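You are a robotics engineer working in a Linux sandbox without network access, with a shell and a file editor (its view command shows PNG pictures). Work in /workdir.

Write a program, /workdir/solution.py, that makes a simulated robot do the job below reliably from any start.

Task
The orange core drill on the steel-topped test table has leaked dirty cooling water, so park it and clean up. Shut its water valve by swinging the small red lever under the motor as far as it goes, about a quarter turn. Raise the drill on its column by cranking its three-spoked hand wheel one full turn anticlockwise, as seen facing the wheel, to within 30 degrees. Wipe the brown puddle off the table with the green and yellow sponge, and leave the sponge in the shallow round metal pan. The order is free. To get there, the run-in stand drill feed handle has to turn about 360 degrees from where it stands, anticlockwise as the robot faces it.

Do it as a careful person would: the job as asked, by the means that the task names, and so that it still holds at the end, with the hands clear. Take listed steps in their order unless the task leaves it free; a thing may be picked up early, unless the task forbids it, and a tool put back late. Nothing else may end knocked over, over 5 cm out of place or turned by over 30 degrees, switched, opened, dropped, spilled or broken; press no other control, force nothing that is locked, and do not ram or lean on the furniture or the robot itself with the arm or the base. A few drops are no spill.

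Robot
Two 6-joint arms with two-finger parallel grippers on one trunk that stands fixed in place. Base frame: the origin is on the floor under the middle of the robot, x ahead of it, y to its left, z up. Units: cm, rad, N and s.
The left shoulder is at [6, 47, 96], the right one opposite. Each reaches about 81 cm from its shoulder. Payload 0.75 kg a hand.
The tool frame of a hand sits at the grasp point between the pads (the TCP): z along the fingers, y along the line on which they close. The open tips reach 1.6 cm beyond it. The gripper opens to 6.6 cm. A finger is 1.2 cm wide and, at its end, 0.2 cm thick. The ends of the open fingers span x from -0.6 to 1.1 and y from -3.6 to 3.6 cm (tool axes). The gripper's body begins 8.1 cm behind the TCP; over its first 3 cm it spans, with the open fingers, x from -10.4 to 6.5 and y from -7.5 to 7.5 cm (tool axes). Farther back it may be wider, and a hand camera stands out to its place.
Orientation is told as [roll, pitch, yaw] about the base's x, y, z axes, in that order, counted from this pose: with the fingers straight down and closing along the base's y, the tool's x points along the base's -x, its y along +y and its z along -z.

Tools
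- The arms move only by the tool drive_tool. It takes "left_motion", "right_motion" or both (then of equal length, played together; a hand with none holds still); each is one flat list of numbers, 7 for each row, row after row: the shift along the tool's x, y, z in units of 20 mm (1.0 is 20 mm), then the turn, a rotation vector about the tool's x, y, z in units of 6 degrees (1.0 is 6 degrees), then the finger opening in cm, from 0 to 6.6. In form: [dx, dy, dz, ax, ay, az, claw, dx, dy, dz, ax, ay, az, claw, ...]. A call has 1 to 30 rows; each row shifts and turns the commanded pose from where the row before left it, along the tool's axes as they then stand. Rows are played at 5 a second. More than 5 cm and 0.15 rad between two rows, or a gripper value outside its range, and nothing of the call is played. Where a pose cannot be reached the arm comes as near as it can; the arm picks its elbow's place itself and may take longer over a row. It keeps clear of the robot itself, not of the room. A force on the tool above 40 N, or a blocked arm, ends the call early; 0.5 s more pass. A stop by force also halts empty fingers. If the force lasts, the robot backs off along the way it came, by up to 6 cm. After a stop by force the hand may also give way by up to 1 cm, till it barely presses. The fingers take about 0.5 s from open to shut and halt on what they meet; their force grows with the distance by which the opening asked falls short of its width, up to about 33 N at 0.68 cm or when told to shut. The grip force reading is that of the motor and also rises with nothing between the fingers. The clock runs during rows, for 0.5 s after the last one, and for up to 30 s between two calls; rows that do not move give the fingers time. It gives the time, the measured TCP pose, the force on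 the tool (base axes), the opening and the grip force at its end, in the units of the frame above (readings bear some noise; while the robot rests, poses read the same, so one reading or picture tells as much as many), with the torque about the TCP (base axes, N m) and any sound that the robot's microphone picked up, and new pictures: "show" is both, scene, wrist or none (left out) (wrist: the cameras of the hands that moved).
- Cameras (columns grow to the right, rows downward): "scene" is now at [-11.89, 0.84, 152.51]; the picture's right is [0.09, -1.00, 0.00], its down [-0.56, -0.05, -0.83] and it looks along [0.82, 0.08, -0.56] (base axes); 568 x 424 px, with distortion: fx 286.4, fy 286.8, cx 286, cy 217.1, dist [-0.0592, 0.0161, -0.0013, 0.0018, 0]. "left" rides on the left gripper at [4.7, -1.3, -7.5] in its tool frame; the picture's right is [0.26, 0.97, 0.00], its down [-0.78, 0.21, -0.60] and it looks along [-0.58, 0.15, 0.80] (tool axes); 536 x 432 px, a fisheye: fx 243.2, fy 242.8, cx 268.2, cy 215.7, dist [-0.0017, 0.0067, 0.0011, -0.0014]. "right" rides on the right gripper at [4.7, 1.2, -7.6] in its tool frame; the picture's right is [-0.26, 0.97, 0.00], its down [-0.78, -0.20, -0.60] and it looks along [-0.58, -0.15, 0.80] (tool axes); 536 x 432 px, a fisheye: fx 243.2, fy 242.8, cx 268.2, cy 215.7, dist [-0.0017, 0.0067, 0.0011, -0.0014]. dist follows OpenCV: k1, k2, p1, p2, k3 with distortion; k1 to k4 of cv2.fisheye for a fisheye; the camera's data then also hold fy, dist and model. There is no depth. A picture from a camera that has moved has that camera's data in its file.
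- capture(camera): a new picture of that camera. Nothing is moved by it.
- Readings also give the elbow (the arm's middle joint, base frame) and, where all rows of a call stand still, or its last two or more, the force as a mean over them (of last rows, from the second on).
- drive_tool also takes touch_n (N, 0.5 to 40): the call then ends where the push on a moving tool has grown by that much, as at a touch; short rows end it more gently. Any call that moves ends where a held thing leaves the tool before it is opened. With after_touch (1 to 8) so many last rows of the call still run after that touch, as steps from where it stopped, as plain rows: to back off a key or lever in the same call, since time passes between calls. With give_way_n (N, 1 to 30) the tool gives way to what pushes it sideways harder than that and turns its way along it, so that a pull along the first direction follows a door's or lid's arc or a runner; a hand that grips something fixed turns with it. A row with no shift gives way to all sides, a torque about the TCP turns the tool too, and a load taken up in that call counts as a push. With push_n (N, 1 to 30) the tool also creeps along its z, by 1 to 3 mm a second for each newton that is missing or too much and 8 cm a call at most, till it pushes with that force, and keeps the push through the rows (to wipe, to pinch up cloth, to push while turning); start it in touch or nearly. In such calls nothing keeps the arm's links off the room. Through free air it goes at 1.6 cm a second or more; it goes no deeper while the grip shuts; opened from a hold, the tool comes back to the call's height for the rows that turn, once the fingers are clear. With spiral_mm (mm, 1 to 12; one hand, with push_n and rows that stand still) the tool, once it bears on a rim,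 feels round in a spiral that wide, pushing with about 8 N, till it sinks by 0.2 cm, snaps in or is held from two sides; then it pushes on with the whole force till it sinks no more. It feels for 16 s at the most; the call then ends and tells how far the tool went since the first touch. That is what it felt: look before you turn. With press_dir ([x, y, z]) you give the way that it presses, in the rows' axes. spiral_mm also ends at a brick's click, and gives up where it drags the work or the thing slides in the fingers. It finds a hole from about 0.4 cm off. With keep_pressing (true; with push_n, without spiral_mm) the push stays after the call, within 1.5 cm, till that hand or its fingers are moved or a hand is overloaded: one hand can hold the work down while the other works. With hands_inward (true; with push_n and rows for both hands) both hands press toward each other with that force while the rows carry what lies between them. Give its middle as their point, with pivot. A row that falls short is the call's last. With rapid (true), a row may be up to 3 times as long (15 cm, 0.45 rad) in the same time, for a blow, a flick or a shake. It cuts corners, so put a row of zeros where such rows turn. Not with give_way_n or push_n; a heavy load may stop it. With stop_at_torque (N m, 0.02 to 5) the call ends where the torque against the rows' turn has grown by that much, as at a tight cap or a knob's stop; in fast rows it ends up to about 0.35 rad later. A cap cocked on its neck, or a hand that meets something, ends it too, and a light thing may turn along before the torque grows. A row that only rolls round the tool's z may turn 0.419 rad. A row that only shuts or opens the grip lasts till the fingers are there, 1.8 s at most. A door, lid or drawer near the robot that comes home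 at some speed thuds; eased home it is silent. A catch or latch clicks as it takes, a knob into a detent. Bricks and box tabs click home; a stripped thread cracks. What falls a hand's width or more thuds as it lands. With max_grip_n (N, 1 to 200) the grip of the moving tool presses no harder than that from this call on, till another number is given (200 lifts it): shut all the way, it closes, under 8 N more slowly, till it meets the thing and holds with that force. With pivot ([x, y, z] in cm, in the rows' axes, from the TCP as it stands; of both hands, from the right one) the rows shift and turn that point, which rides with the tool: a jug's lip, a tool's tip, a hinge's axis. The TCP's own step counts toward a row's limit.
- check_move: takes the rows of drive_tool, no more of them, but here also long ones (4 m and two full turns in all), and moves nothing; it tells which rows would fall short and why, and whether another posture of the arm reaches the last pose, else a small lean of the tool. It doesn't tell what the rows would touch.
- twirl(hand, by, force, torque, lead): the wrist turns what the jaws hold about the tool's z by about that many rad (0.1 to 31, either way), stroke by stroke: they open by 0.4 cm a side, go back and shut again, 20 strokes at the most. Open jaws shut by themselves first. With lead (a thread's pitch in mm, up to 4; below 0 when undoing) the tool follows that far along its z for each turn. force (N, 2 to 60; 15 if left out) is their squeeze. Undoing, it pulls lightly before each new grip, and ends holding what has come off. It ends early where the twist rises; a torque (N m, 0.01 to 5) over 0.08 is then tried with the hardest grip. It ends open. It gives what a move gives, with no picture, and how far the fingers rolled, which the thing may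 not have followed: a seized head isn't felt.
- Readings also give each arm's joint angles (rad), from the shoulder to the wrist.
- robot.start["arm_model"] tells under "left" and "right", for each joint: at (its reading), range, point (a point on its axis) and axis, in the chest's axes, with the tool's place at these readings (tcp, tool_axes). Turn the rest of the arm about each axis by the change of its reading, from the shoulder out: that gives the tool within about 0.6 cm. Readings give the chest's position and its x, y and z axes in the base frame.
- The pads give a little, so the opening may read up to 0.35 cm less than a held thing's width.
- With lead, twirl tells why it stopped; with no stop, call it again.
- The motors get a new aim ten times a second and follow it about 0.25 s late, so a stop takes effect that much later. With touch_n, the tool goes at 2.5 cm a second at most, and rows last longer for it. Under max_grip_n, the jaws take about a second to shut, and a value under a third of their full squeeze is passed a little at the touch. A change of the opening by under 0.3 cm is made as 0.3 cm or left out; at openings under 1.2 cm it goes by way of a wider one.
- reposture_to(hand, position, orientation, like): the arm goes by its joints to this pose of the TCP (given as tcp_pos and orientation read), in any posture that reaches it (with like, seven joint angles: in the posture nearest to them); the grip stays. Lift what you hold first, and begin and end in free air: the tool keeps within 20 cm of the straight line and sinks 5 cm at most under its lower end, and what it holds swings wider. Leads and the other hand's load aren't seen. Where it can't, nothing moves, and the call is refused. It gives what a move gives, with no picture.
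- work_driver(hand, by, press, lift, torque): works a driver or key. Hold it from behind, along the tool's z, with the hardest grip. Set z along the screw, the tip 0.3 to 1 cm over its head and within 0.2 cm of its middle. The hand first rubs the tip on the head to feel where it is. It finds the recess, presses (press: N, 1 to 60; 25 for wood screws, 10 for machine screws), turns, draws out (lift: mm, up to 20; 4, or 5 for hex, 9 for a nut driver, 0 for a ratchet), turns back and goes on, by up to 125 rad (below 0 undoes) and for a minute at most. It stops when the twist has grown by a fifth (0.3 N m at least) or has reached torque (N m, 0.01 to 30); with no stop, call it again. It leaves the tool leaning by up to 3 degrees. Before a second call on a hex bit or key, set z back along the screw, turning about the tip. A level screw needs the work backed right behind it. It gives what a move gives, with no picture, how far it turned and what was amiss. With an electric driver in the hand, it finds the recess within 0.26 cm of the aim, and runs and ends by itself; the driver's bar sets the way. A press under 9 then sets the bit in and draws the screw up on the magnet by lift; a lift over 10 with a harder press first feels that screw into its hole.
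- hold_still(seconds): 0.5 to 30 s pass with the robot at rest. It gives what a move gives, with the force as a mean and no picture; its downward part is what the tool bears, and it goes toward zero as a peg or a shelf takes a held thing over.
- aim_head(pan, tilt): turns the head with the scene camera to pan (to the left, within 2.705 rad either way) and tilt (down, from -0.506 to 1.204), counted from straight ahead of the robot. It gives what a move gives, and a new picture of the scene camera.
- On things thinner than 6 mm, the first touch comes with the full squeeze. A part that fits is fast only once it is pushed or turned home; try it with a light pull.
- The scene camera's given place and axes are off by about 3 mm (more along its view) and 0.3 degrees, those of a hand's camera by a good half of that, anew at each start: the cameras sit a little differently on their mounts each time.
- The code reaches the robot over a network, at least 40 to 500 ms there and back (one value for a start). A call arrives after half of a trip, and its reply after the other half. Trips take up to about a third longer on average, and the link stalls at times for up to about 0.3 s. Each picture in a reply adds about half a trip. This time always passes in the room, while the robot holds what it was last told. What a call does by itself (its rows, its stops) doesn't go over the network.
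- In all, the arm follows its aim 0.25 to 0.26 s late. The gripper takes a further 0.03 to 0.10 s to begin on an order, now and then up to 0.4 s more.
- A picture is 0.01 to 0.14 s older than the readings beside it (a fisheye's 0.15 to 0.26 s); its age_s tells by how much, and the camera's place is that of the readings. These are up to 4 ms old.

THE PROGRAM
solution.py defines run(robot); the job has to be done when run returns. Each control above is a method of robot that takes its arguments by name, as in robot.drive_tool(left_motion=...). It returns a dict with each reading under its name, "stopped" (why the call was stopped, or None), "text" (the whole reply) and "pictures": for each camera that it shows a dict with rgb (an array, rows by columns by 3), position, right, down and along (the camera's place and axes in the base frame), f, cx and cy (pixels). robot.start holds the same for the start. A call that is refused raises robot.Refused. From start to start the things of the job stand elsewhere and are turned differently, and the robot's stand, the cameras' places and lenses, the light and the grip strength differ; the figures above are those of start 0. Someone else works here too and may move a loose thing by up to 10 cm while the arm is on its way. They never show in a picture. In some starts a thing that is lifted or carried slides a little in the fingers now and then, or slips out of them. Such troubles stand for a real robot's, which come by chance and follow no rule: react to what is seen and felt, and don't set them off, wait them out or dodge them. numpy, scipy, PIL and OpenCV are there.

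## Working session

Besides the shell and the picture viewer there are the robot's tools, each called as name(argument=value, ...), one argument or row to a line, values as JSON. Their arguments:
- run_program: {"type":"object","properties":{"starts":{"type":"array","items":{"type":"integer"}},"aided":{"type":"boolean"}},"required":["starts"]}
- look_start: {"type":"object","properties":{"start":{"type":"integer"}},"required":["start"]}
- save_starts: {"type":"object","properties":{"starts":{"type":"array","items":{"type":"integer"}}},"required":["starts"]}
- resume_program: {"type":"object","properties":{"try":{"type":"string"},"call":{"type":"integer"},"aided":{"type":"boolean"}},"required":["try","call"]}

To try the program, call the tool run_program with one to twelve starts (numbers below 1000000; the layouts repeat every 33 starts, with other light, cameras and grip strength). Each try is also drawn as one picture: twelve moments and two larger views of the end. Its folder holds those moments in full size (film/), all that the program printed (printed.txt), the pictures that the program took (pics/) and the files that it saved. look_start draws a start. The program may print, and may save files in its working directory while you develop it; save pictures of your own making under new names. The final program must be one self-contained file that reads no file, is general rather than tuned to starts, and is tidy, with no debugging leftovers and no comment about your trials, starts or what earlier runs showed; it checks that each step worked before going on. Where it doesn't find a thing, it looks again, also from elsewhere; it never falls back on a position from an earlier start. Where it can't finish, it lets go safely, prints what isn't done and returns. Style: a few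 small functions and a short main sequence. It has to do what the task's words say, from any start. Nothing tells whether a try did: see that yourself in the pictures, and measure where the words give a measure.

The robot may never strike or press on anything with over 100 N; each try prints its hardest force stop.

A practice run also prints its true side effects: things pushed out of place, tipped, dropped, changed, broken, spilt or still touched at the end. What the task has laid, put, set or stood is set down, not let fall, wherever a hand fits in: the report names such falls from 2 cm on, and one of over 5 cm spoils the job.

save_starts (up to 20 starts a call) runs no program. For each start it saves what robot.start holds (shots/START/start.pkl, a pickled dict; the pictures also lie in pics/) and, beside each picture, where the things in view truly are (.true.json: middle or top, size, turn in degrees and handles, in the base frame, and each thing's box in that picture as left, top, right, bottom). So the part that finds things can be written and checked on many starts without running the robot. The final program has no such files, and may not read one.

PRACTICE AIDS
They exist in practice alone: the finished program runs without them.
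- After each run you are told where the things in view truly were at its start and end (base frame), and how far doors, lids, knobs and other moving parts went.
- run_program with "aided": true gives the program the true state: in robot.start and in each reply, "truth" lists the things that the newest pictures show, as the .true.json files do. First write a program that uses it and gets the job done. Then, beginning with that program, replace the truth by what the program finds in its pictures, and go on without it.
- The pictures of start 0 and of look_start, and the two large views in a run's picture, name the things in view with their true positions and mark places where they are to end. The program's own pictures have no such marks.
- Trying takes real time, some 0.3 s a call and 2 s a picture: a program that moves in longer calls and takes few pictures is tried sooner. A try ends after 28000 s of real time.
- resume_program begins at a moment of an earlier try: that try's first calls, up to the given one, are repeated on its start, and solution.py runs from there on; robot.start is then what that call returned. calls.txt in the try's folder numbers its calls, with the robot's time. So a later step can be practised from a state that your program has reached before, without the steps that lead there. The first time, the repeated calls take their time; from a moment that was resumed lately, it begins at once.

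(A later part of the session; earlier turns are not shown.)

run_program(
  starts=[500,501,502,503,504,505,506,507,508,509,523,517],
)

```text
start 500: the program ran to its end; ended at 228 s after 144 calls; force stops 2, the hardest at 40 N; side effects: none; picture: runs/062_start500/film.png
truly, at the start (base frame, cm): run-in stand drill water valve middle [73.3, -32.5, 92.1], turned to 80.0 degrees (shut 0.0, open 80.0); run-in stand drill feed handle middle [66.2, -24.2, 108.5], turned to 0.1 degrees (shut 0.0, open 360.0); sponge middle [65.7, 28.7, 73.6]; drip pan middle [51.5, 28.0, 73.5], turned -90.0 degrees
truly, at the end (base frame, cm): run-in stand drill water valve middle [73.3, -30.9, 103.1], turned to 0.0 degrees (shut 0.0, open 80.0); run-in stand drill feed handle middle [66.2, -24.2, 117.3], turned to -360.5 degrees (shut 0.0, open 360.0); sponge middle [51.8, 27.8, 73.9]; drip pan middle [51.2, 28.2, 73.5], turned -91.0 degrees
truly, parts that move: run-in stand drill water valve turns from 0 (shut) to 80 (open) degrees: 80 at the start, -0 to 80 on the way, 0 at the end; run-in stand drill feed handle turns from 0 (shut) to 360 (open) degrees: 0.1 at the start, -361.3 to 1 on the way, -360.5 at the end; run-in stand drill switch turns from -25 (shut) to 25 (open) degrees: -25 at the start, -25 to -25 on the way, -25 at the end; run-in stand drill carriage slides from 0 (shut) to 260 (open) mm: -0 at the start, -0.3 to 88.3 on the way, 88.1 at the end; run-in stand drill carriage lock turns from 0 (shut) to 180 (open) degrees: 0 at the start, 0 to 0 on the way, -0 at the end; run-in stand drill spindle turns from 0 (shut) to 360 (open) degrees: 0 at the start, 0 to 0 on the way, 0 at the end; run-in stand volts dial turns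 from 0 (shut) to 180 (open) degrees: 0 at the start, 0 to 0 on the way, 0 at the end; run-in stand power switch turns from 0 (shut) to 90 (open) degrees: 0 at the start, 0 to 0 on the way, 0 at the end
Done: raise the drill.
Done: shut the water valve.
Done: take the hand clear of the drill.
Done: wipe up and leave the sponge in the pan.
Done: take the hand clear of the table.

start 501: the program ran to its end; ended at 330 s after 245 calls; force stops 17, the hardest at 63 N; side effects: none; picture: runs/062_start501/film.png
truly, at the start (base frame, cm): run-in stand drill water valve middle [25.3, -71.3, 92.1], turned to 80.0 degrees (shut 0.0, open 80.0); run-in stand drill feed handle middle [26.2, -60.4, 108.5], turned to 0.1 degrees (shut 0.0, open 360.0); sponge middle [61.3, -22.1, 73.6]; drip pan middle [52.7, -13.1, 73.5], turned -135.0 degrees; run-in stand drill carriage lock middle [40.0, -59.0, 109.0], turned to 0.0 degrees (shut 0.0, open 180.0); run-in stand drill carriage middle [27.4, -71.6, 110.5], slid to -0.0 (shut 0.0, open 26.0); run-in stand drill plug middle [55.7, -50.1, 86.0], turned -135.0 degrees; run-in stand drill cord middle [46.6, -67.5, 84.8]; run-in stand drill spindle middle [22.6, -76.4, 88.0], turned to 0.0 degrees (shut 0.0, open 360.0)
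truly, at the end (base frame, cm): run-in stand drill water valve middle [25.4, -71.3, 100.8], turned to 78.4 degrees (shut 0.0, open 80.0); run-in stand drill feed handle middle [26.2, -60.4, 117.1], turned to -352.2 degrees (shut 0.0, open 360.0); sponge middle [53.1, -13.8, 73.9]; drip pan middle [52.8, -13.3, 73.5], turned -135.0 degrees; run-in stand drill carriage lock middle [40.0, -59.0, 117.6], turned to 0.0 degrees (shut 0.0, open 180.0); run-in stand drill carriage middle [27.4, -71.6, 119.1], slid to 8.61 (shut 0.0, open 26.0); run-in stand drill spindle middle [22.6, -76.4, 96.6], turned to 0.4 degrees (shut 0.0, open 360.0)
truly, parts that move: run-in stand drill water valve turns from 0 (shut) to 80 (open) degrees: 80 at the start, 74.9 to 80 on the way, 78.4 at the end; run-in stand drill feed handle turns from 0 (shut) to 360 (open) degrees: 0.1 at the start, -354.6 to 0.1 on the way, -352.2 at the end; run-in stand drill carriage lock turns from 0 (shut) to 180 (open) degrees: 0 at the start, 0 to 0 on the way, 0 at the end; run-in stand drill carriage slides from 0 (shut) to 260 (open) mm: -0 at the start, -0 to 86.6 on the way, 86.1 at the end; run-in stand drill spindle turns from 0 (shut) to 360 (open) degrees: 0 at the start, 0 to 0.4 on the way, 0.4 at the end; run-in stand volts dial turns from 0 (shut) to 180 (open) degrees: 0 at the start, 0 to 0 on the way, 0 at the end; run-in stand drill switch turns from -25 (shut) to 25 (open) degrees: -25 at the start, -25 to -25 on the way, -25 at the end; run-in stand power switch turns from 0 (shut) to 90 (open) degrees: 0 at the start, 0 to 0 on the way, 0 at the end
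Done: raise the drill.
NOT DONE: could not shut the water valve: the water valve is not shut.
Done: take the hand clear of the drill.
Done: wipe up and leave the sponge in the pan.
Done: take the hand clear of the table.

start 502: the program ran to its end; ended at 244 s after 163 calls; force stops 1, the hardest at 40 N; side effects: none; picture: runs/062_start502/film.png
truly, at the start (base frame, cm): run-in stand drill water valve middle [73.3, -32.5, 92.1], turned to 80.0 degrees (shut 0.0, open 80.0); run-in stand drill feed handle middle [66.2, -24.2, 108.5], turned to 0.1 degrees (shut 0.0, open 360.0); sponge middle [69.7, 30.9, 73.6]; drip pan middle [55.3, 28.3, 73.5], turned 90.0 degrees
truly, at the end (base frame, cm): run-in stand drill water valve middle [73.3, -30.9, 102.8], turned to 0.0 degrees (shut 0.0, open 80.0); run-in stand drill feed handle middle [66.2, -24.2, 117.0], turned to -349.7 degrees (shut 0.0, open 360.0); sponge middle [55.4, 28.8, 73.9]; drip pan middle [54.9, 28.4, 73.5], turned 91.0 degrees
truly, parts that move: run-in stand drill water valve turns from 0 (shut) to 80 (open) degrees: 80 at the start, -0 to 80 on the way, 0 at the end; run-in stand drill feed handle turns from 0 (shut) to 360 (open) degrees: 0.1 at the start, -350.5 to 0.7 on the way, -349.7 at the end; run-in stand drill switch turns from -25 (shut) to 25 (open) degrees: -25 at the start, -25 to -25 on the way, -25 at the end; run-in stand drill carriage slides from 0 (shut) to 260 (open) mm: -0 at the start, -0.2 to 85.6 on the way, 85.4 at the end; run-in stand drill carriage lock turns from 0 (shut) to 180 (open) degrees: 0 at the start, 0 to 0 on the way, -0 at the end; run-in stand drill spindle turns from 0 (shut) to 360 (open) degrees: 0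 at the start, 0 to 0 on the way, 0 at the end; run-in stand volts dial turns from 0 (shut) to 180 (open) degrees: 0 at the start, 0 to 0 on the way, 0 at the end; run-in stand power switch turns from 0 (shut) to 90 (open) degrees: 0 at the start, 0 to 0 on the way, 0 at the end
Done: raise the drill.
Done: shut the water valve.
Done: take the hand clear of the drill.
Done: wipe up and leave the sponge in the pan.
Done: take the hand clear of the table.

start 503: the program ran to its end; ended at 222 s after 144 calls; force stops 2, the hardest at 40 N; side effects: none; picture: runs/062_start503/film.png
truly, at the start (base frame, cm): run-in stand drill water valve middle [73.3, -32.5, 92.1], turned to 80.0 degrees (shut 0.0, open 80.0); run-in stand drill feed handle middle [66.2, -24.2, 108.5], turned to 0.1 degrees (shut 0.0, open 360.0); sponge middle [65.5, 25.1, 73.6]; drip pan middle [51.0, 30.8, 73.5], turned 103.0 degrees
truly, at the end (base frame, cm): run-in stand drill water valve middle [73.3, -30.9, 103.1], turned to 0.0 degrees (shut 0.0, open 80.0); run-in stand drill feed handle middle [66.2, -24.2, 117.3], turned to -361.5 degrees (shut 0.0, open 360.0); sponge middle [50.3, 30.4, 73.9]; drip pan middle [51.7, 30.5, 73.5], turned 104.0 degrees
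truly, parts that move: run-in stand drill water valve turns from 0 (shut) to 80 (open) degrees: 80 at the start, -0 to 80 on the way, 0 at the end; run-in stand drill feed handle turns from 0 (shut) to 360 (open) degrees: 0.1 at the start, -362.8 to 1.1 on the way, -361.5 at the end; run-in stand drill switch turns from -25 (shut) to 25 (open) degrees: -25 at the start, -25 to -25 on the way, -25 at the end; run-in stand drill carriage slides from 0 (shut) to 260 (open) mm: -0 at the start, -0.3 to 88.7 on the way, 88.3 at the end; run-in stand drill carriage lock turns from 0 (shut) to 180 (open) degrees: 0 at the start, 0 to 0 on the way, -0 at the end; run-in stand drill spindle turns from 0 (shut) to 360 (open) degrees: 0 at the start, 0 to 0 on the way, 0 at the end; run-in stand power switch turns from 0 (shut) to 90 (open) degrees: 0 at the start, 0 to 0 on the way, 0 at the end; run-in stand volts dial turns from 0 (shut) to 180 (open) degrees: 0 at the start, 0 to 0 on the way, 0 at the end
Done: raise the drill.
Done: shut the water valve.
Done: take the hand clear of the drill.
Done: wipe up and leave the sponge in the pan.
Done: take the hand clear of the table.

start 504: the program ran to its end; ended at 417 s after 245 calls; force stops 2, the hardest at 40 N; side effects: none; picture: runs/062_start504/film.png
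truly, at the start (base frame, cm): run-in stand drill water valve middle [73.3, -37.5, 92.1], turned to 80.0 degrees (shut 0.0, open 80.0); run-in stand drill feed handle middle [66.2, -29.2, 108.5], turned to 0.1 degrees (shut 0.0, open 360.0); sponge middle [71.5, 24.6, 73.6]; drip pan middle [57.4, 23.4, 73.5], turned 178.0 degrees
truly, at the end (base frame, cm): run-in stand drill water valve middle [73.3, -35.9, 103.1], turned to 0.0 degrees (shut 0.0, open 80.0); run-in stand drill feed handle middle [66.2, -29.2, 117.3], turned to -361.7 degrees (shut 0.0, open 360.0); sponge middle [56.3, 22.4, 73.9]; drip pan middle [57.6, 23.6, 73.5], turned 179.0 degrees
truly, parts that move: run-in stand drill water valve turns from 0 (shut) to 80 (open) degrees: 80 at the start, -0 to 80 on the way, 0 at the end; run-in stand drill feed handle turns from 0 (shut) to 360 (open) degrees: 0.1 at the start, -362.6 to 1.2 on the way, -361.7 at the end; run-in stand drill switch turns from -25 (shut) to 25 (open) degrees: -25 at the start, -25 to -25 on the way, -25 at the end; run-in stand drill carriage slides from 0 (shut) to 260 (open) mm: -0 at the start, -0.3 to 88.6 on the way, 88.4 at the end; run-in stand drill carriage lock turns from 0 (shut) to 180 (open) degrees: 0 at the start, 0 to 0 on the way, -0 at the end; run-in stand drill spindle turns from 0 (shut) to 360 (open) degrees: 0 at the start, 0 to 0 on the way, 0 at the end; run-in stand power switch turns from 0 (shut) to 90 (open) degrees: 0 at the start, 0 to 0 on the way, 0 at the end; run-in stand volts dial turns from 0 (shut) to 180 (open) degrees: 0 at the start, 0 to 0 on the way, 0 at the end
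Done: raise the drill.
Done: shut the water valve.
Done: take the hand clear of the drill.
Done: wipe up and leave the sponge in the pan.
Done: take the hand clear of the table.

start 505: the program ran to its end; ended at 188 s after 135 calls; force stops 1, the hardest at 40 N; side effects: none; picture: runs/062_start505/film.png
truly, at the start (base frame, cm): run-in stand drill water valve middle [73.3, -37.5, 92.1], turned to 80.0 degrees (shut 0.0, open 80.0); run-in stand drill feed handle middle [66.2, -29.2, 108.5], turned to 0.1 degrees (shut 0.0, open 360.0); sponge middle [66.4, 26.2, 73.6]; drip pan middle [51.8, 26.7, 73.5], turned -92.0 degrees
truly, at the end (base frame, cm): run-in stand drill water valve middle [73.3, -35.9, 103.1], turned to 0.0 degrees (shut 0.0, open 80.0); run-in stand drill feed handle middle [66.2, -29.2, 117.3], turned to -361.8 degrees (shut 0.0, open 360.0); sponge middle [52.1, 26.7, 73.9]; drip pan middle [51.8, 26.9, 73.5], turned -91.0 degrees
truly, parts that move: run-in stand drill water valve turns from 0 (shut) to 80 (open) degrees: 80 at the start, -0 to 80 on the way, 0 at the end; run-in stand drill feed handle turns from 0 (shut) to 360 (open) degrees: 0.1 at the start, -362.5 to 0.7 on the way, -361.8 at the end; run-in stand drill carriage slides from 0 (shut) to 260 (open) mm: -0 at the start, -0.2 to 88.6 on the way, 88.4 at the end; run-in stand drill carriage lock turns from 0 (shut) to 180 (open) degrees: 0 at the start, 0 to 0 on the way, -0 at the end; run-in stand drill switch turns from -25 (shut) to 25 (open) degrees: -25 at the start, -25 to -25 on the way, -25 at the end; run-in stand drill spindle turns from 0 (shut) to 360 (open) degrees: 0 at the start, 0 to 0 on the way, 0 at the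 end; run-in stand volts dial turns from 0 (shut) to 180 (open) degrees: 0 at the start, 0 to 0 on the way, 0 at the end; run-in stand power switch turns from 0 (shut) to 90 (open) degrees: 0 at the start, 0 to 0 on the way, 0 at the end
Done: raise the drill.
Done: shut the water valve.
Done: take the hand clear of the drill.
Done: wipe up and leave the sponge in the pan.
Done: take the hand clear of the table.

start 506: the program ran to its end; ended at 241 s after 143 calls; force stops 3, the hardest at 40 N; side effects: none; picture: runs/062_start506/film.png
truly, at the start (base frame, cm): run-in stand drill water valve middle [73.3, -32.5, 92.1], turned to 80.0 degrees (shut 0.0, open 80.0); run-in stand drill feed handle middle [66.2, -24.2, 108.5], turned to 0.1 degrees (shut 0.0, open 360.0); sponge middle [68.0, 34.2, 73.6]; drip pan middle [51.9, 30.5, 73.5], turned -162.0 degrees
truly, at the end (base frame, cm): run-in stand drill water valve middle [73.3, -30.9, 103.0], turned to 0.0 degrees (shut 0.0, open 80.0); run-in stand drill feed handle middle [66.2, -24.2, 117.2], turned to -354.8 degrees (shut 0.0, open 360.0); sponge middle [51.6, 30.9, 73.9]; drip pan middle [51.6, 30.5, 73.5], turned -161.0 degrees
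truly, parts that move: run-in stand drill water valve turns from 0 (shut) to 80 (open) degrees: 80 at the start, -0 to 80 on the way, 0 at the end; run-in stand drill feed handle turns from 0 (shut) to 360 (open) degrees: 0.1 at the start, -355.7 to 0.4 on the way, -354.8 at the end; run-in stand drill switch turns from -25 (shut) to 25 (open) degrees: -25 at the start, -25 to -25 on the way, -25 at the end; run-in stand drill carriage slides from 0 (shut) to 260 (open) mm: -0 at the start, -0.1 to 86.9 on the way, 86.7 at the end; run-in stand drill carriage lock turns from 0 (shut) to 180 (open) degrees: 0 at the start, 0 to 0 on the way, -0 at the end; run-in stand drill spindle turns from 0 (shut) to 360 (open) degrees: 0 at the start, 0 to 0 on the way, 0 at the end; run-in stand power switch turns from 0 (shut) to 90 (open) degrees: 0 at the start, 0 to 0 on the way, 0 at the end; run-in stand volts dial turns from 0 (shut) to 180 (open) degrees: 0 at the start, 0 to 0 on the way, 0 at the end
Done: raise the drill.
Done: shut the water valve.
Done: take the hand clear of the drill.
Done: wipe up and leave the sponge in the pan.
Done: take the hand clear of the table.

start 507: the program ran to its end; ended at 239 s after 158 calls; force stops 1, the hardest at 40 N; side effects: none; picture: runs/062_start507/film.png
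truly, at the start (base frame, cm): run-in stand drill water valve middle [68.3, -32.5, 92.1], turned to 80.0 degrees (shut 0.0, open 80.0); run-in stand drill feed handle middle [61.2, -24.2, 108.5], turned to 0.1 degrees (shut 0.0, open 360.0); sponge middle [61.5, 28.3, 73.6]; drip pan middle [46.5, 28.0, 73.5], turned -90.0 degrees; run-in stand drill carriage middle [70.0, -31.3, 110.5], slid to -0.0 (shut 0.0, open 26.0)
truly, at the end (base frame, cm): run-in stand drill water valve middle [68.3, -30.9, 103.1], turned to 0.0 degrees (shut 0.0, open 80.0); run-in stand drill feed handle middle [61.2, -24.2, 117.3], turned to -361.3 degrees (shut 0.0, open 360.0); sponge middle [46.1, 27.8, 73.9]; drip pan middle [46.9, 27.3, 73.5], turned -89.0 degrees; run-in stand drill carriage middle [70.0, -31.3, 119.4], slid to 8.83 (shut 0.0, open 26.0); run-in stand drill spindle middle [70.0, -38.0, 96.9], turned to 0.0 degrees (shut 0.0, open 360.0)
truly, parts that move: run-in stand drill water valve turns from 0 (shut) to 80 (open) degrees: 80 at the start, -0 to 80 on the way, 0 at the end; run-in stand drill feed handle turns from 0 (shut) to 360 (open) degrees: 0.1 at the start, -362 to 1.3 on the way, -361.3 at the end; run-in stand drill carriage slides from 0 (shut) to 260 (open) mm: -0 at the start, -0.3 to 88.5 on the way, 88.3 at the end; run-in stand drill switch turns from -25 (shut) to 25 (open) degrees: -25 at the start, -25 to -25 on the way, -25 at the end; run-in stand drill carriage lock turns from 0 (shut) to 180 (open) degrees: 0 at the start, 0 to 0 on the way, -0 at the end; run-in stand drill spindle turns from 0 (shut) to 360 (open) degrees: 0 at the start, 0 to 0 on the way, 0 at the end; run-in stand volts dial turns from 0 (shut) to 180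 (open) degrees: 0 at the start, 0 to 0 on the way, 0 at the end; run-in stand power switch turns from 0 (shut) to 90 (open) degrees: 0 at the start, 0 to 0 on the way, 0 at the end
Done: raise the drill.
Done: shut the water valve.
Done: take the hand clear of the drill.
Done: wipe up and leave the sponge in the pan.
Done: take the hand clear of the table.

start 508: the program ran to its end; ended at 190 s after 122 calls; force stops 1, the hardest at 40 N; side effects: none; picture: runs/062_start508/film.png
truly, at the start (base frame, cm): run-in stand drill water valve middle [68.3, -32.5, 92.1], turned to 80.0 degrees (shut 0.0, open 80.0); run-in stand drill feed handle middle [61.2, -24.2, 108.5], turned to 0.1 degrees (shut 0.0, open 360.0); sponge middle [61.6, 28.7, 73.6]; drip pan middle [46.5, 28.0, 73.5], turned -90.0 degrees; run-in stand drill carriage middle [70.0, -31.3, 110.5], slid to -0.0 (shut 0.0, open 26.0)
truly, at the end (base frame, cm): run-in stand drill water valve middle [68.3, -30.9, 103.0], turned to 0.0 degrees (shut 0.0, open 80.0); run-in stand drill feed handle middle [61.2, -24.2, 117.2], turned to -356.4 degrees (shut 0.0, open 360.0); sponge middle [46.5, 27.8, 73.9]; drip pan middle [46.5, 28.0, 73.5], turned -90.0 degrees; run-in stand drill carriage middle [70.0, -31.3, 119.2], slid to 8.71 (shut 0.0, open 26.0); run-in stand drill spindle middle [70.0, -38.0, 96.7], turned to 0.0 degrees (shut 0.0, open 360.0)
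truly, parts that move: run-in stand drill water valve turns from 0 (shut) to 80 (open) degrees: 80 at the start, -0 to 80 on the way, 0 at the end; run-in stand drill feed handle turns from 0 (shut) to 360 (open) degrees: 0.1 at the start, -357.2 to 1.2 on the way, -356.4 at the end; run-in stand drill carriage slides from 0 (shut) to 260 (open) mm: -0 at the start, -0.3 to 87.3 on the way, 87.1 at the end; run-in stand drill switch turns from -25 (shut) to 25 (open) degrees: -25 at the start, -25 to -25 on the way, -25 at the end; run-in stand drill carriage lock turns from 0 (shut) to 180 (open) degrees: 0 at the start, 0 to 0 on the way, -0 at the end; run-in stand drill spindle turns from 0 (shut) to 360 (open) degrees: 0 at the start, 0 to 0 on the way, 0 at the end; run-in stand volts dial turns from 0 (shut) to 180 (open) degrees: 0 at the start, 0 to 0 on the way, 0 at the end; run-in stand power switch turns from 0 (shut) to 90 (open) degrees: 0 at the start, 0 to 0 on the way, 0 at the end
Done: raise the drill.
Done: shut the water valve.
Done: take the hand clear of the drill.
Done: wipe up and leave the sponge in the pan.
Done: take the hand clear of the table.

start 509: the program ran to its end; ended at 226 s after 143 calls; force stops 1, the hardest at 40 N; side effects: none; picture: runs/062_start509/film.png
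truly, at the start (base frame, cm): run-in stand drill water valve middle [73.3, -32.5, 92.1], turned to 80.0 degrees (shut 0.0, open 80.0); run-in stand drill feed handle middle [66.2, -24.2, 108.5], turned to 0.1 degrees (shut 0.0, open 360.0); sponge middle [68.0, 30.3, 73.6]; drip pan middle [51.5, 28.0, 73.5], turned -90.0 degrees
truly, at the end (base frame, cm): run-in stand drill water valve middle [73.3, -30.9, 102.9], turned to 0.0 degrees (shut 0.0, open 80.0); run-in stand drill feed handle middle [66.2, -24.2, 117.1], turned to -352.2 degrees (shut 0.0, open 360.0); sponge middle [51.9, 27.5, 73.9]; drip pan middle [52.0, 27.9, 73.5], turned -89.0 degrees
truly, parts that move: run-in stand drill water valve turns from 0 (shut) to 80 (open) degrees: 80 at the start, -0 to 80 on the way, 0 at the end; run-in stand drill feed handle turns from 0 (shut) to 360 (open) degrees: 0.1 at the start, -353 to 1.5 on the way, -352.2 at the end; run-in stand drill carriage slides from 0 (shut) to 260 (open) mm: -0 at the start, -0.4 to 86.2 on the way, 86.1 at the end; run-in stand drill switch turns from -25 (shut) to 25 (open) degrees: -25 at the start, -25 to -25 on the way, -25 at the end; run-in stand drill carriage lock turns from 0 (shut) to 180 (open) degrees: 0 at the start, 0 to 0 on the way, -0 at the end; run-in stand drill spindle turns from 0 (shut) to 360 (open) degrees: 0 at the start, 0 to 0 on the way, 0 at the end; run-in stand volts dial turns from 0 (shut) to 180 (open) degrees: 0 at the start, 0 to 0 on the way, 0 at the end; run-in stand power switch turns from 0 (shut) to 90 (open) degrees: 0 at the start, 0 to 0 on the way, 0 at the end
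Done: raise the drill.
Done: shut the water valve.
Done: take the hand clear of the drill.
Done: wipe up and leave the sponge in the pan.
Done: take the hand clear of the table.

start 523: the program ran to its end; ended at 413 s after 267 calls; force stops 4, the hardest at 40 N; side effects: none; picture: runs/062_start523/film.png
truly, at the start (base frame, cm): run-in stand drill water valve middle [74.9, 35.9, 92.1], turned to 80.0 degrees (shut 0.0, open 80.0); run-in stand drill feed handle middle [63.9, 36.8, 108.5], turned to 0.1 degrees (shut 0.0, open 360.0); sponge middle [24.1, 76.2, 73.6]; drip pan middle [16.6, 63.3, 73.5], turned -45.0 degrees; run-in stand drill carriage lock middle [62.5, 50.6, 109.0], turned to 0.0 degrees (shut 0.0, open 180.0); run-in stand drill plug middle [53.6, 66.3, 86.0], turned -45.0 degrees; run-in stand drill switch middle [71.7, 41.8, 123.3], turned to -25.0 degrees (shut -25.0, open 25.0)
truly, at the end (base frame, cm): run-in stand drill water valve middle [73.7, 37.1, 103.0], turned to 0.0 degrees (shut 0.0, open 80.0); run-in stand drill feed handle middle [63.9, 36.8, 117.2], turned to -355.5 degrees (shut 0.0, open 360.0); sponge middle [14.5, 63.2, 73.9]; drip pan middle [15.6, 63.0, 73.5], turned -43.0 degrees; run-in stand drill carriage lock middle [62.5, 50.6, 117.7], turned to -0.0 degrees (shut 0.0, open 180.0); run-in stand drill plug middle [53.6, 66.3, 86.0], turned -45.0 degrees; run-in stand drill switch middle [71.7, 41.8, 132.0], turned to -25.0 degrees (shut -25.0, open 25.0)
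truly, parts that move: run-in stand drill water valve turns from 0 (shut) to 80 (open) degrees: 80 at the start, 0 to 80 on the way, 0 at the end; run-in stand drill feed handle turns from 0 (shut) to 360 (open) degrees: 0.1 at the start, -356.7 to 1.3 on the way, -355.5 at the end; run-in stand drill carriage lock turns from 0 (shut) to 180 (open) degrees: 0 at the start, 0 to 0 on the way, -0 at the end; run-in stand drill switch turns from -25 (shut) to 25 (open) degrees: -25 at the start, -25 to -25 on the way, -25 at the end; run-in stand drill carriage slides from 0 (shut) to 260 (open) mm: -0 at the start, -0.3 to 87.2 on the way, 86.9 at the end; run-in stand volts dial turns from 0 (shut) to 180 (open) degrees: 0 at the start, 0 to 0 on the way, 0 at the end; run-in stand drill spindle turns from 0 (shut) to 360 (open) degrees: 0 at the start, 0 to 0 on the way, 0 at the end; run-in stand power switch turns from 0 (shut) to 90 (open) degrees: 0 at the start, 0 to 0 on the way, 0 at the end
Done: raise the drill.
Done: shut the water valve.
Done: take the hand clear of the drill.
Done: wipe up and leave the sponge in the pan.
Done: take the hand clear of the table.

start 517: the program ran to its end; ended at 269 s after 164 calls; force stops 1, the hardest at 40 N; side effects: none; picture: runs/062_start517/film.png
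truly, at the start (base frame, cm): run-in stand drill water valve middle [73.3, -32.5, 92.1], turned to 80.0 degrees (shut 0.0, open 80.0); run-in stand drill feed handle middle [66.2, -24.2, 108.5], turned to 0.1 degrees (shut 0.0, open 360.0); sponge middle [69.8, 28.9, 73.6]; drip pan middle [51.5, 28.0, 73.5], turned -90.0 degrees
truly, at the end (base frame, cm): run-in stand drill water valve middle [73.3, -30.9, 102.9], turned to 0.0 degrees (shut 0.0, open 80.0); run-in stand drill feed handle middle [66.2, -24.2, 117.1], turned to -353.3 degrees (shut 0.0, open 360.0); sponge middle [52.2, 28.4, 73.9]; drip pan middle [51.7, 28.6, 73.5], turned -89.0 degrees
truly, parts that move: run-in stand drill water valve turns from 0 (shut) to 80 (open) degrees: 80 at the start, -0 to 80 on the way, 0 at the end; run-in stand drill feed handle turns from 0 (shut) to 360 (open) degrees: 0.1 at the start, -354.2 to 0.4 on the way, -353.3 at the end; run-in stand drill carriage slides from 0 (shut) to 260 (open) mm: -0 at the start, -0.1 to 86.6 on the way, 86.3 at the end; run-in stand drill switch turns from -25 (shut) to 25 (open) degrees: -25 at the start, -25 to -25 on the way, -25 at the end; run-in stand drill carriage lock turns from 0 (shut) to 180 (open) degrees: 0 at the start, 0 to 0 on the way, -0 at the end; run-in stand drill spindle turns from 0 (shut) to 360 (open) degrees: 0 at the start, 0 to 0 on the way, 0 at the end; run-in stand power switch turns from 0 (shut) to 90 (open) degrees: 0 at the start, 0 to 0 on the way, 0 at the end; run-in stand volts dial turns from 0 (shut) to 180 (open) degrees: 0 at the start, 0 to 0 on the way, 0 at the end
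Done: raise the drill.
Done: shut the water valve.
Done: take the hand clear of the drill.
Done: wipe up and leave the sponge in the pan.
Done: take the hand clear of the table.
```

```bash
cd /workdir; ls runs/062_start501 runs/062_start501/pics | head -100; cat runs/062_start501/calls.txt | cut -c1-220 | sed -n 1,175p
```

```text
runs/062_start501:
calls.txt
film
film.png
pics
printed.txt
solution.py

runs/062_start501/pics:
000_left.json
000_left.png
000_right.json
000_right.png
000_scene.json
000_scene.png
001_scene.json
001_scene.png
011_right.json
011_right.png
027_scene.json
027_scene.png
033_right.json
033_right.png
047_scene.json
047_scene.png
055_right.json
055_right.png
071_scene.json
071_scene.png
078_right.json
078_right.png
080_right.json
080_right.png
090_right.json
090_right.png
100_right.json
100_right.png
111_right.json
111_right.png
120_right.json
120_right.png
128_right.json
128_right.png
136_right.json
136_right.png
146_right.json
146_right.png
148_right.json
148_right.png
157_right.json
157_right.png
167_right.json
167_right.png
176_right.json
176_right.png
185_right.json
185_right.png
193_right.json
193_right.png
202_right.json
202_right.png
215_scene.json
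215_scene.png
220_right.json
220_right.png
223_right.json
223_right.png
225_right.json
225_right.png
227_right.json
227_right.png
229_right.json
229_right.png
238_scene.json
238_scene.png
256_scene.json
256_scene.png
257_right.json
257_right.png
259_scene.json
259_scene.png
260_right.json
260_right.png
261_scene.json
261_scene.png
269_right.json
269_right.png
278_scene.json
278_scene.png
279_scene.json
279_scene.png
1 0.7 s capture
2 2.8 s reposture_to
3 9.4 s drive_tool
4 10.6 s drive_tool
5 15.4 s drive_tool
6 16.4 s reposture_to
7 16.4 s capture
8 18.5 s drive_tool
9 19.2 s drive_tool
10 21.5 s drive_tool
11 24.5 s drive_tool
12 27.4 s drive_tool
13 29.9 s drive_tool
14 32.5 s drive_tool
15 35.1 s drive_tool
16 36.8 s drive_tool
17 38.4 s drive_tool
18 39.9 s drive_tool
19 40.0 s capture
20 41.2 s reposture_to
21 42.9 s reposture_to
22 44.7 s reposture_to
23 46.4 s reposture_to
24 46.5 s capture
25 48.5 s drive_tool
26 50.7 s drive_tool
27 53.0 s drive_tool
28 55.8 s drive_tool
29 58.4 s drive_tool
30 61.0 s drive_tool
31 63.5 s drive_tool
32 65.2 s drive_tool
33 66.8 s drive_tool
34 68.3 s drive_tool
35 68.4 s capture
36 70.8 s reposture_to
37 71.9 s reposture_to
38 73.7 s reposture_to
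39 75.4 s reposture_to
40 77.2 s reposture_to
41 78.5 s reposture_to
42 78.6 s capture
43 80.7 s drive_tool
44 81.4 s drive_tool
45 83.2 s drive_tool
46 86.2 s drive_tool
47 88.7 s drive_tool
48 91.8 s drive_tool
49 94.6 s drive_tool
50 97.7 s drive_tool
51 98.7 s drive_tool
52 100.2 s drive_tool
53 101.8 s drive_tool
54 101.9 s capture
55 105.5 s reposture_to
56 107.0 s reposture_to
57 108.4 s reposture_to
58 109.4 s reposture_to
59 110.1 s drive_tool
60 110.2 s capture
61 111.4 s drive_tool
62 111.5 s capture
63 113.5 s drive_tool
64 114.9 s drive_tool
65 116.3 s drive_tool
66 117.7 s drive_tool
67 119.2 s drive_tool
68 120.6 s drive_tool
69 121.6 s drive_tool
70 121.7 s capture
71 123.3 s drive_tool
72 124.6 s drive_tool
73 125.4 s drive_tool
74 127.0 s drive_tool
75 128.4 s drive_tool
76 129.9 s drive_tool
77 131.1 s drive_tool
78 132.1 s drive_tool
79 132.1 s capture
80 133.8 s drive_tool
81 135.3 s drive_tool
82 136.2 s drive_tool
83 137.4 s drive_tool
84 138.6 s drive_tool
85 140.1 s drive_tool
86 142.0 s drive_tool
87 143.4 s drive_tool
88 143.5 s capture
89 145.5 s drive_tool
90 147.2 s drive_tool
91 147.9 s drive_tool
92 149.3 s drive_tool
93 150.7 s drive_tool
94 152.2 s drive_tool
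95 153.4 s drive_tool
96 153.5 s capture
97 155.1 s drive_tool
98 156.7 s drive_tool
99 157.9 s drive_tool
100 159.3 s drive_tool
101 160.9 s drive_tool
102 162.1 s drive_tool
103 162.1 s capture
104 163.8 s drive_tool
105 165.3 s drive_tool
106 166.6 s drive_tool
107 167.9 s drive_tool
108 169.7 s drive_tool
109 170.9 s drive_tool
110 170.9 s capture
111 172.8 s drive_tool
112 174.5 s drive_tool
113 175.7 s drive_tool
114 177.2 s drive_tool
115 178.7 s drive_tool
116 179.9 s drive_tool
117 181.1 s reposture_to
118 181.8 s drive_tool
119 181.9 s capture
120 183.1 s drive_tool
121 183.2 s capture
122 184.8 s drive_tool
123 186.2 s drive_tool
124 187.6 s drive_tool
125 188.9 s drive_tool
126 190.5 s drive_tool
127 191.7 s drive_tool
128 192.5 s drive_tool
129 192.5 s capture
130 194.3 s drive_tool
131 195.9 s drive_tool
132 197.1 s drive_tool
133 198.0 s drive_tool
134 199.2 s drive_tool
135 200.6 s drive_tool
136 202.1 s drive_tool
137 203.4 s drive_tool
138 203.4 s capture
139 205.1 s drive_tool
140 206.4 s drive_tool
141 207.2 s drive_tool
142 208.6 s drive_tool
143 209.9 s drive_tool
144 211.5 s drive_tool
145 212.7 s drive_tool
146 212.7 s capture
147 214.4 s drive_tool
148 216.0 s drive_tool
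149 217.3 s drive_tool
150 218.7 s drive_tool
151 220.2 s drive_tool
152 221.4 s drive_tool
153 222.3 s drive_tool
154 222.3 s capture
155 223.9 s drive_tool
156 225.5 s drive_tool
157 226.3 s drive_tool
158 228.0 s drive_tool
159 229.4 s drive_tool
160 231.0 s drive_tool
161 232.2 s drive_tool
162 232.2 s capture
163 233.9 s drive_tool
164 235.2 s drive_tool
165 236.0 s drive_tool
166 237.5 s drive_tool
167 238.9 s drive_tool
168 240.5 s drive_tool
169 241.6 s drive_tool
170 241.7 s capture
171 243.3 s drive_tool
172 244.9 s drive_tool
173 246.2 s drive_tool
174 247.6 s drive_tool
175 249.2 s drive_tool
```

View /workdir/runs/062_start501/film.png

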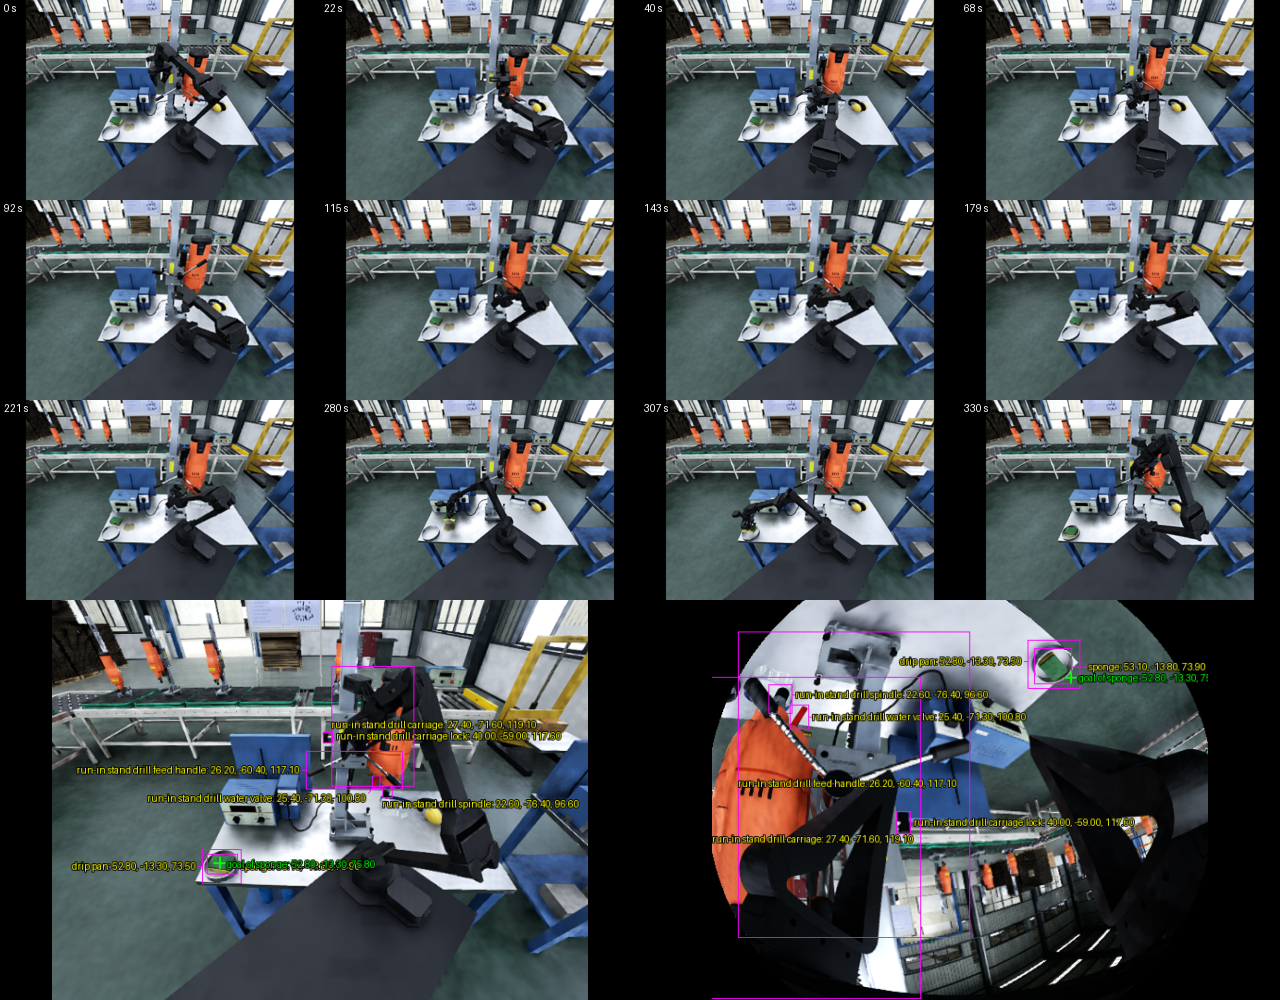

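```bash
cd /workdir && python3 - <<'E'
from PIL import Image
n=['078','080','090','100','111','120','128','136','146','148','157','202']
im=Image.new('RGB',(536*4,432*3))
for i,k in enumerate(n):
    im.paste(Image.open(f'runs/062_start501/pics/{k}_right.png'),(536*(i%4),432*(i//4)))
im.resize((1608,972)).save('pics/m.png')
E
cat dev/mk.py; cat dev/brief.sh; ls dev | tail -80 | tr '\n' ' '
```

```text
"""mk.py main.py [run call]...: builds solution.py from the parts, the dev log and a main; with runs and calls, embeds those moments' states."""
import sys,glob,pickle,numpy as np
src='\n\n\n'.join(open(f).read().strip() for f in sorted(glob.glob('/workdir/src/p*.py')))+'\n'
if sys.argv[1]=='final':
    open('/workdir/solution.py','w').write(src); sys.exit()
src+='\n'+open('/workdir/dev/devlog.py').read()
states=[]
for run,call in zip(sys.argv[2::2],sys.argv[3::2]):
    d=glob.glob(f'/workdir/runs/{run}')[0]
    t=float([l for l in open(d+'/calls.txt') if l.split()[0]==call][0].split()[1])
    L=[e for e in pickle.load(open(d+'/log.pkl','rb')) if e['r']['clock']<=t+.051];e=L[-1]
    mounts={}
    for f in sorted(glob.glob(d+'/view_*.pkl')):
        v=pickle.load(open(f,'rb'))
        if v.get('mount') is not None: mounts['left' if np.dot(v['p']['right'],(v['state']['pose']@v['pose'])[:3,0])>0 else 'right']=v['mount'].tolist()
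    states.append(dict(t=t,mounts=mounts,state={k:(v.tolist() if hasattr(v,'tolist') else v) for k,v in e['state'].items()},
        aims={x['h']:(x['pose'] if x['r']['stopped'] else x['aim']).tolist() for x in L},claws={x['h']:x.get('claw',0) for x in L}))
if states: src+=f'''
def resumed(robot):
    S=min({states},key=lambda s:abs(s['t']-robot.start['clock']))
    robot.start.setdefault('arm_model',{{'left':{{'point':[0,[6,47,0]]}},'right':{{'point':[0,[6,-47,0]]}}}})
    bench=Bench(np.eye(4))
    for k,v in S['state'].items(): setattr(bench,k,np.array(v) if isinstance(v,list) else v)
    global fit_mount
    robot.start['pictures']=dict(left='left',right='right');fit_mount=lambda n,*a:np.array(S['mounts'].get(n,np.eye(4)))
    arms=[Arm(robot,bench,n) for n in('left','right')]
    for a in arms:
        a.home=np.array([0,-.336,1.585,0,1.9,0]);a.aim=np.array(S['aims'].get(a.name,a.aim));a.claw=S['claws'].get(a.name,WIDE)
    return bench,arms
'''
if sys.argv[1]!='-': src+=open('/workdir/dev/'+sys.argv[1]).read()
open('/workdir/solution.py','w').write(src)
#!/bin/bash
# brief.sh glob: one line of notable events per run
for r in /workdir/runs/$1; do echo "${r##*/}: $(grep -E "REFUSED|Trying|NOT|FAILED (use|nudge)|plan_nudge|pan_offset|pan_moved True|> hold|seen_dirt [0-9]|lies_flat False .9|seen_turn None|seen_lever None|STOP short" $r/log.txt | sed -E 's/^ *> //; s/.*(r|l) ([a-z_]+)<.*STOP short/short(\2)/; s/ *REFUSED.*/REFUSED/; s/ end [0-9]+ tilt [0-9]+//; s/seen_dirt ([0-9]+).*/dirt \1/; s/plan_nudge.*/nudge/; s/pan_offset/pan/; s/ +/ /g' | cut -c1-90 | tr '\n' ';')"; done
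t25.py t26.py t27.py t28.py t29.py t3.py t30.py t31.py t32.py t33.py t34.py t35.py t4.py t40.py t41.py t42.py t43.py t44.py t45.py t46.py t5.py t50.py t51.py t52.py t53.py t54.py t55.py t56.py t57.py t58.py t59.py t6.py t60.py t61.py t62.py t63.py t64.py t65.py t66.py t67.py t68.py t69.py t7.py t70.py t71.py t72.py t73.py t74.py t75.pkl t75.py t76.py t77.pkl t77.py t78.py t79.pkl t79.py t8.py t80.py t81.py t82.py t83.py t84.py t85.pkl t85.py t86.pkl t86.py t87.py t88.py t89.pkl t89.py t9.py table.py top.py truth.py valve_views.pkl vf.py vm.py x1.py x2.py x3.py 
```

View /workdir/pics/m.png

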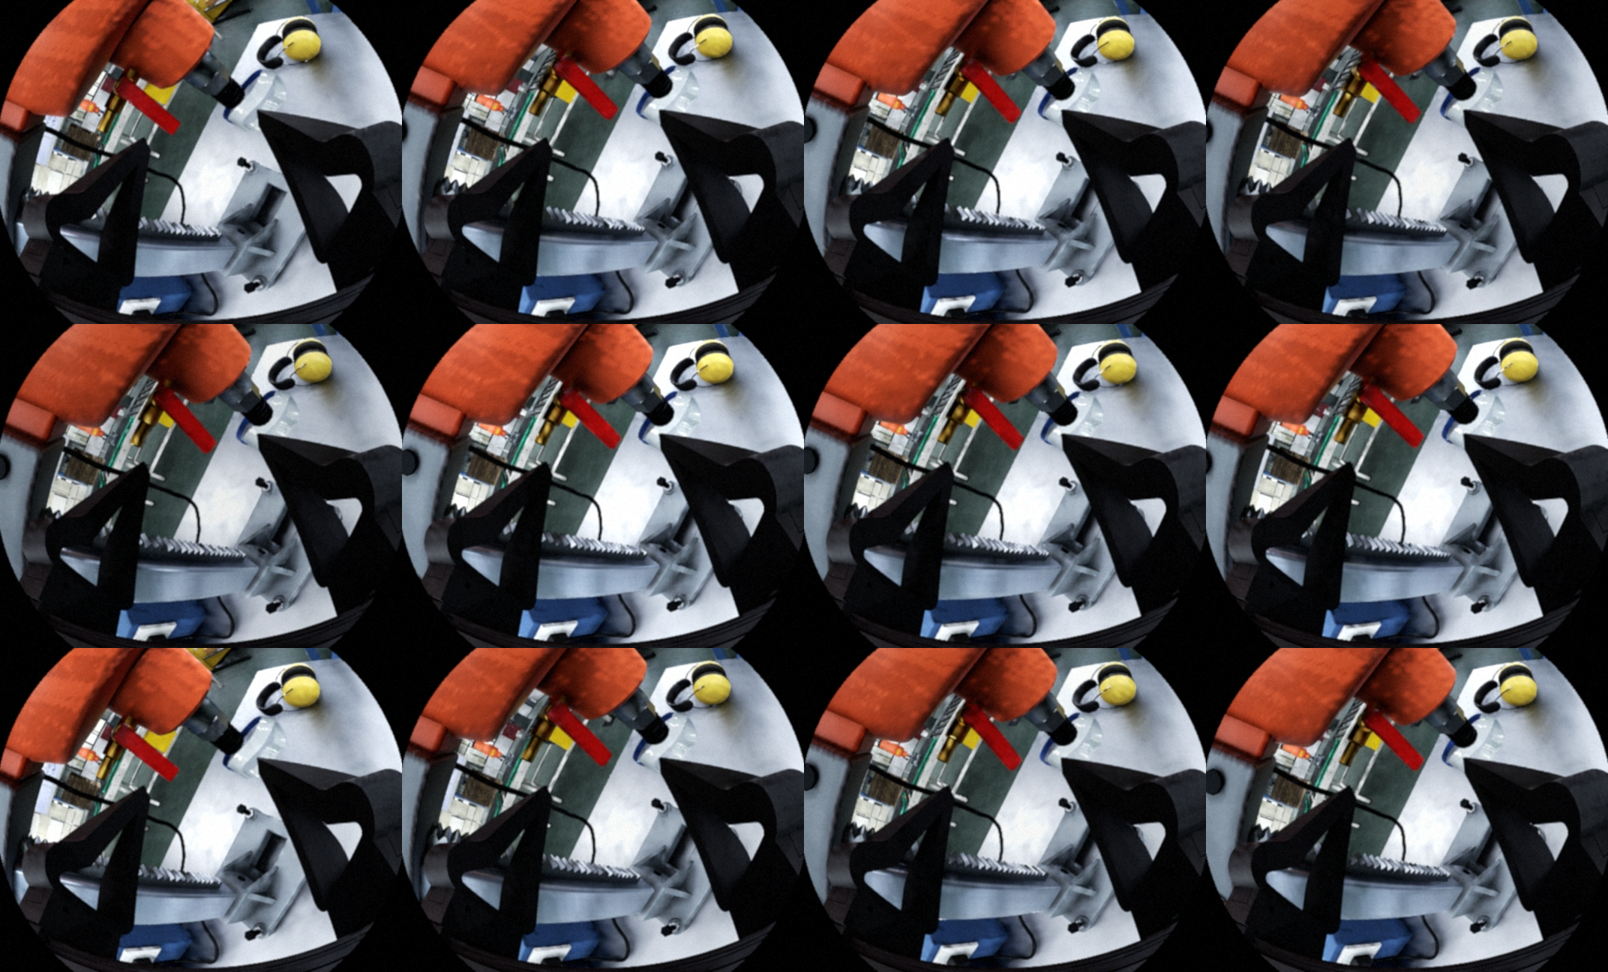

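```bash
cd /workdir && cp solution.py solution_062.py && cp -r src src_062 && cat dev/devlog.py; cat dev/e23.py; ls dev/e*.py | tr '\n' ' '; python3 dev/mk.py -
```

```text
import pickle, sys, builtins, time as _time
np.set_printoptions(precision=1, suppress=True, linewidth=220)
LOG, VIEWS = [], [0]
_T0 = _time.time()
_out = open('log.txt', 'w', buffering=1)
def print(*a, **k): builtins.print(*a, **k, file=_out)
say = builtins.print
def TRUTH(r):
    t = r.get('truth') or []
    return {x['name'].replace('run-in stand drill ', ''): x for x in (t['things'] if isinstance(t, dict) else t)}
def WHO(n=2):
    f = sys._getframe(n); names = []
    while f and len(names) < 6 and f.f_code.co_name != 'run':
        names.append(f.f_code.co_name); f = f.f_back
    return '<'.join(n for n in names if n not in ('glide', 'play', 'note', 'keep', 'swing'))
def facts(bench, T, who):
    tr = ''
    if ('stroke' in who or 'raise' in who) and 'feed handle' in T: tr = 'wheel %.0f' % T['feed handle']['now']
    elif 'valve' in who or 'lever' in who: tr = 'valve %s' % T.get('water valve', {}).get('now')
    elif 'sponge' in T:
        c = np.array(T['sponge']['corners']); e = max([c[1] - c[0], c[2] - c[1]], key=lambda v: norm(v[:2]))
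        e = inv(bench.pose)[:3, :3] @ e
        tr = 'sp %s %.0f' % (carry(inv(bench.pose), np.array([T['sponge']['centre']]))[0], wrap(np.arctan2(e[1], e[0]), np.pi) / DEG)
    if 'drip pan' in T and not tr.startswith(('wheel', 'valve')): tr += ' pan %s' % carry(inv(bench.pose), np.array([T['drip pan']['centre']]))[0][:2]
    return tr
_read = Arm.read
def read(s, r):
    s.reply = r; _read(s, r)
Arm.read = read
_play = Arm.play
_swing = Arm.swing
def swing(s, q):
    n, q0 = len(LOG), s.q
    ok = _swing(s, q)
    if len(LOG) > n: print('   REFUSED, by rows', ok, q0 / DEG, q / DEG)
    return note(s, [s.tool(q)], ok)
Arm.swing = swing
def play(s, poses, claw=None, **kw):
    return note(s, poses, _play(s, poses, claw, **kw))
def note(s, poses, ok):
    r = s.reply; who = WHO(1)
    F = inv(s.bench.pose)[:3, :3] @ r[s.name + '_force']
    LOG.append(dict(h=s.name, who=who, r={k: v for k, v in r.items() if k != 'pictures'}, aim=poses[-1], pose=s.pose, q=s.q, qaim=s.joints(poses[-1]), bench=s.bench.pose, mount=s.bench.mount, turned=s.bench.turned, claw=float(s.claw), state={k: v for k, v in vars(s.bench).items()}))
    pickle.dump(LOG, open('log.pkl', 'wb'))
    stop = (s.stopped or '').replace('out of reach','STOP short').replace('the force on the tool passed its limit', 'F').replace('stopped in row', 'STOP').replace('(%s hand)' % s.name, '').split('(the read')[0]
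    print('%5.1f %s %-18s n%d' % (r['clock'], s.name[0], who[:18], len(poses)), place(s.pose), 'lag', place(poses[-1]) - place(s.pose), 'F', F.round().astype(int), 'op %.1f/%.0f' % (s.opening, s.squeeze), (np.nan_to_num(s.q) / DEG).round().astype(int), facts(s.bench, TRUTH(r), who), stop[:70])
    return ok
Arm.play = play
def keep(robot, bench, camera, arm=None):
    r = robot.capture(camera=camera); who = WHO(2); VIEWS[0] += 1
    p = r['pictures'][camera]
    pickle.dump(dict(p=p, who=who, truth=TRUTH(r), state=dict(vars(bench)), pose=arm and arm.pose, mount=arm and arm.mount, opening=arm and arm.opening), open('view_%03d.pkl' % VIEWS[0], 'wb'))
    print('      view %d %s %s' % (VIEWS[0], camera, who), facts(bench, TRUTH(r), who))
    return p
def scene_view(robot, bench): return View(keep(robot, bench, 'scene'), bench.pose, bench.mount)
def hand_view(arm): return View(keep(arm.robot, arm.bench, arm.name, arm), arm.bench.pose, arm.mount)
def traced(name, show):
    f = globals()[name]
    def keep(*a, **k):
        try: r = f(*a, **k)
        except Failed as e:
            print('   FAILED', name, e); raise
        if show: print('   >', name, None if r is None else show(r, *a))
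        return r
    globals()[name] = keep
yaw_of = lambda T: wrap(twist(T)[Z], np.pi) / DEG
traced('seen_turn', lambda r, *a: '%.1f' % (r / DEG))
traced('grip_offset', lambda r, *a: r)
traced('seen_lever', lambda r, v, p: '%s %.1f' % (r[0] - p, r[1] / DEG))
traced('seen_sponge', lambda r, *a: '%s %.0f' % (place(r), yaw_of(r)))
traced('fit_sponge', lambda r, v, s: '%s %s' % (place(inv(s) @ r), twist(inv(s) @ r) / DEG))
traced('seen_pan', lambda r, *a: r)
traced('pan_offset', lambda r, *a: r)
traced('pan_moved', lambda r, *a: r)
traced('seen_puddle', lambda r, *a: len(r))
traced('seen_dirt', lambda r, *a: '%d %s' % (len(r), r.mean(0)))
traced('lies_flat', lambda r, a, s, w: '%s (%.0f)' % (r, w / DEG))
traced('plan_nudge', lambda r, *a: '%s %.0f' % (place(r[0][-1] - r[0][0]), twist(inv(r[0][0]) @ r[0][-1])[Z] / DEG))
for _n in ('use_sponge', 'nudge', 'rake'): traced(_n, None)
traced('touches_pan', lambda r, *a: r)
_plan_holds = plan_holds
def plan_holds(arm, s):
    r = _plan_holds(arm, s)
    if len(s) == 1: print('   > hold %.2f end %.0f tilt %.0f' % (r[0][0], r[0][1] / DEG, r[0][2] / DEG))
    return r

def run(robot):
    bench = find_bench(robot)
    arms = [Arm(robot, bench, name) for name in ("left", "right")]
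    print(carry_out(raise_drill, nearest(arms, -25, 0)))
dev/e1.py dev/e10.py dev/e11.py dev/e12.py dev/e13.py dev/e14.py dev/e15.py dev/e16.py dev/e17.py dev/e18.py dev/e19.py dev/e2.py dev/e20.py dev/e20h.py dev/e21.py dev/e22.py dev/e23.py dev/e24.py dev/e25.py dev/e26.py dev/e3.py dev/e4.py dev/e5.py dev/e6.py dev/e7.py dev/e8.py dev/e9.py dev/ed.py dev/edit45.py dev/edit46.py dev/edit47.py dev/edit54.py dev/edit55.py dev/edit56.py dev/edit57.py dev/edit58.py dev/ends.py 
```

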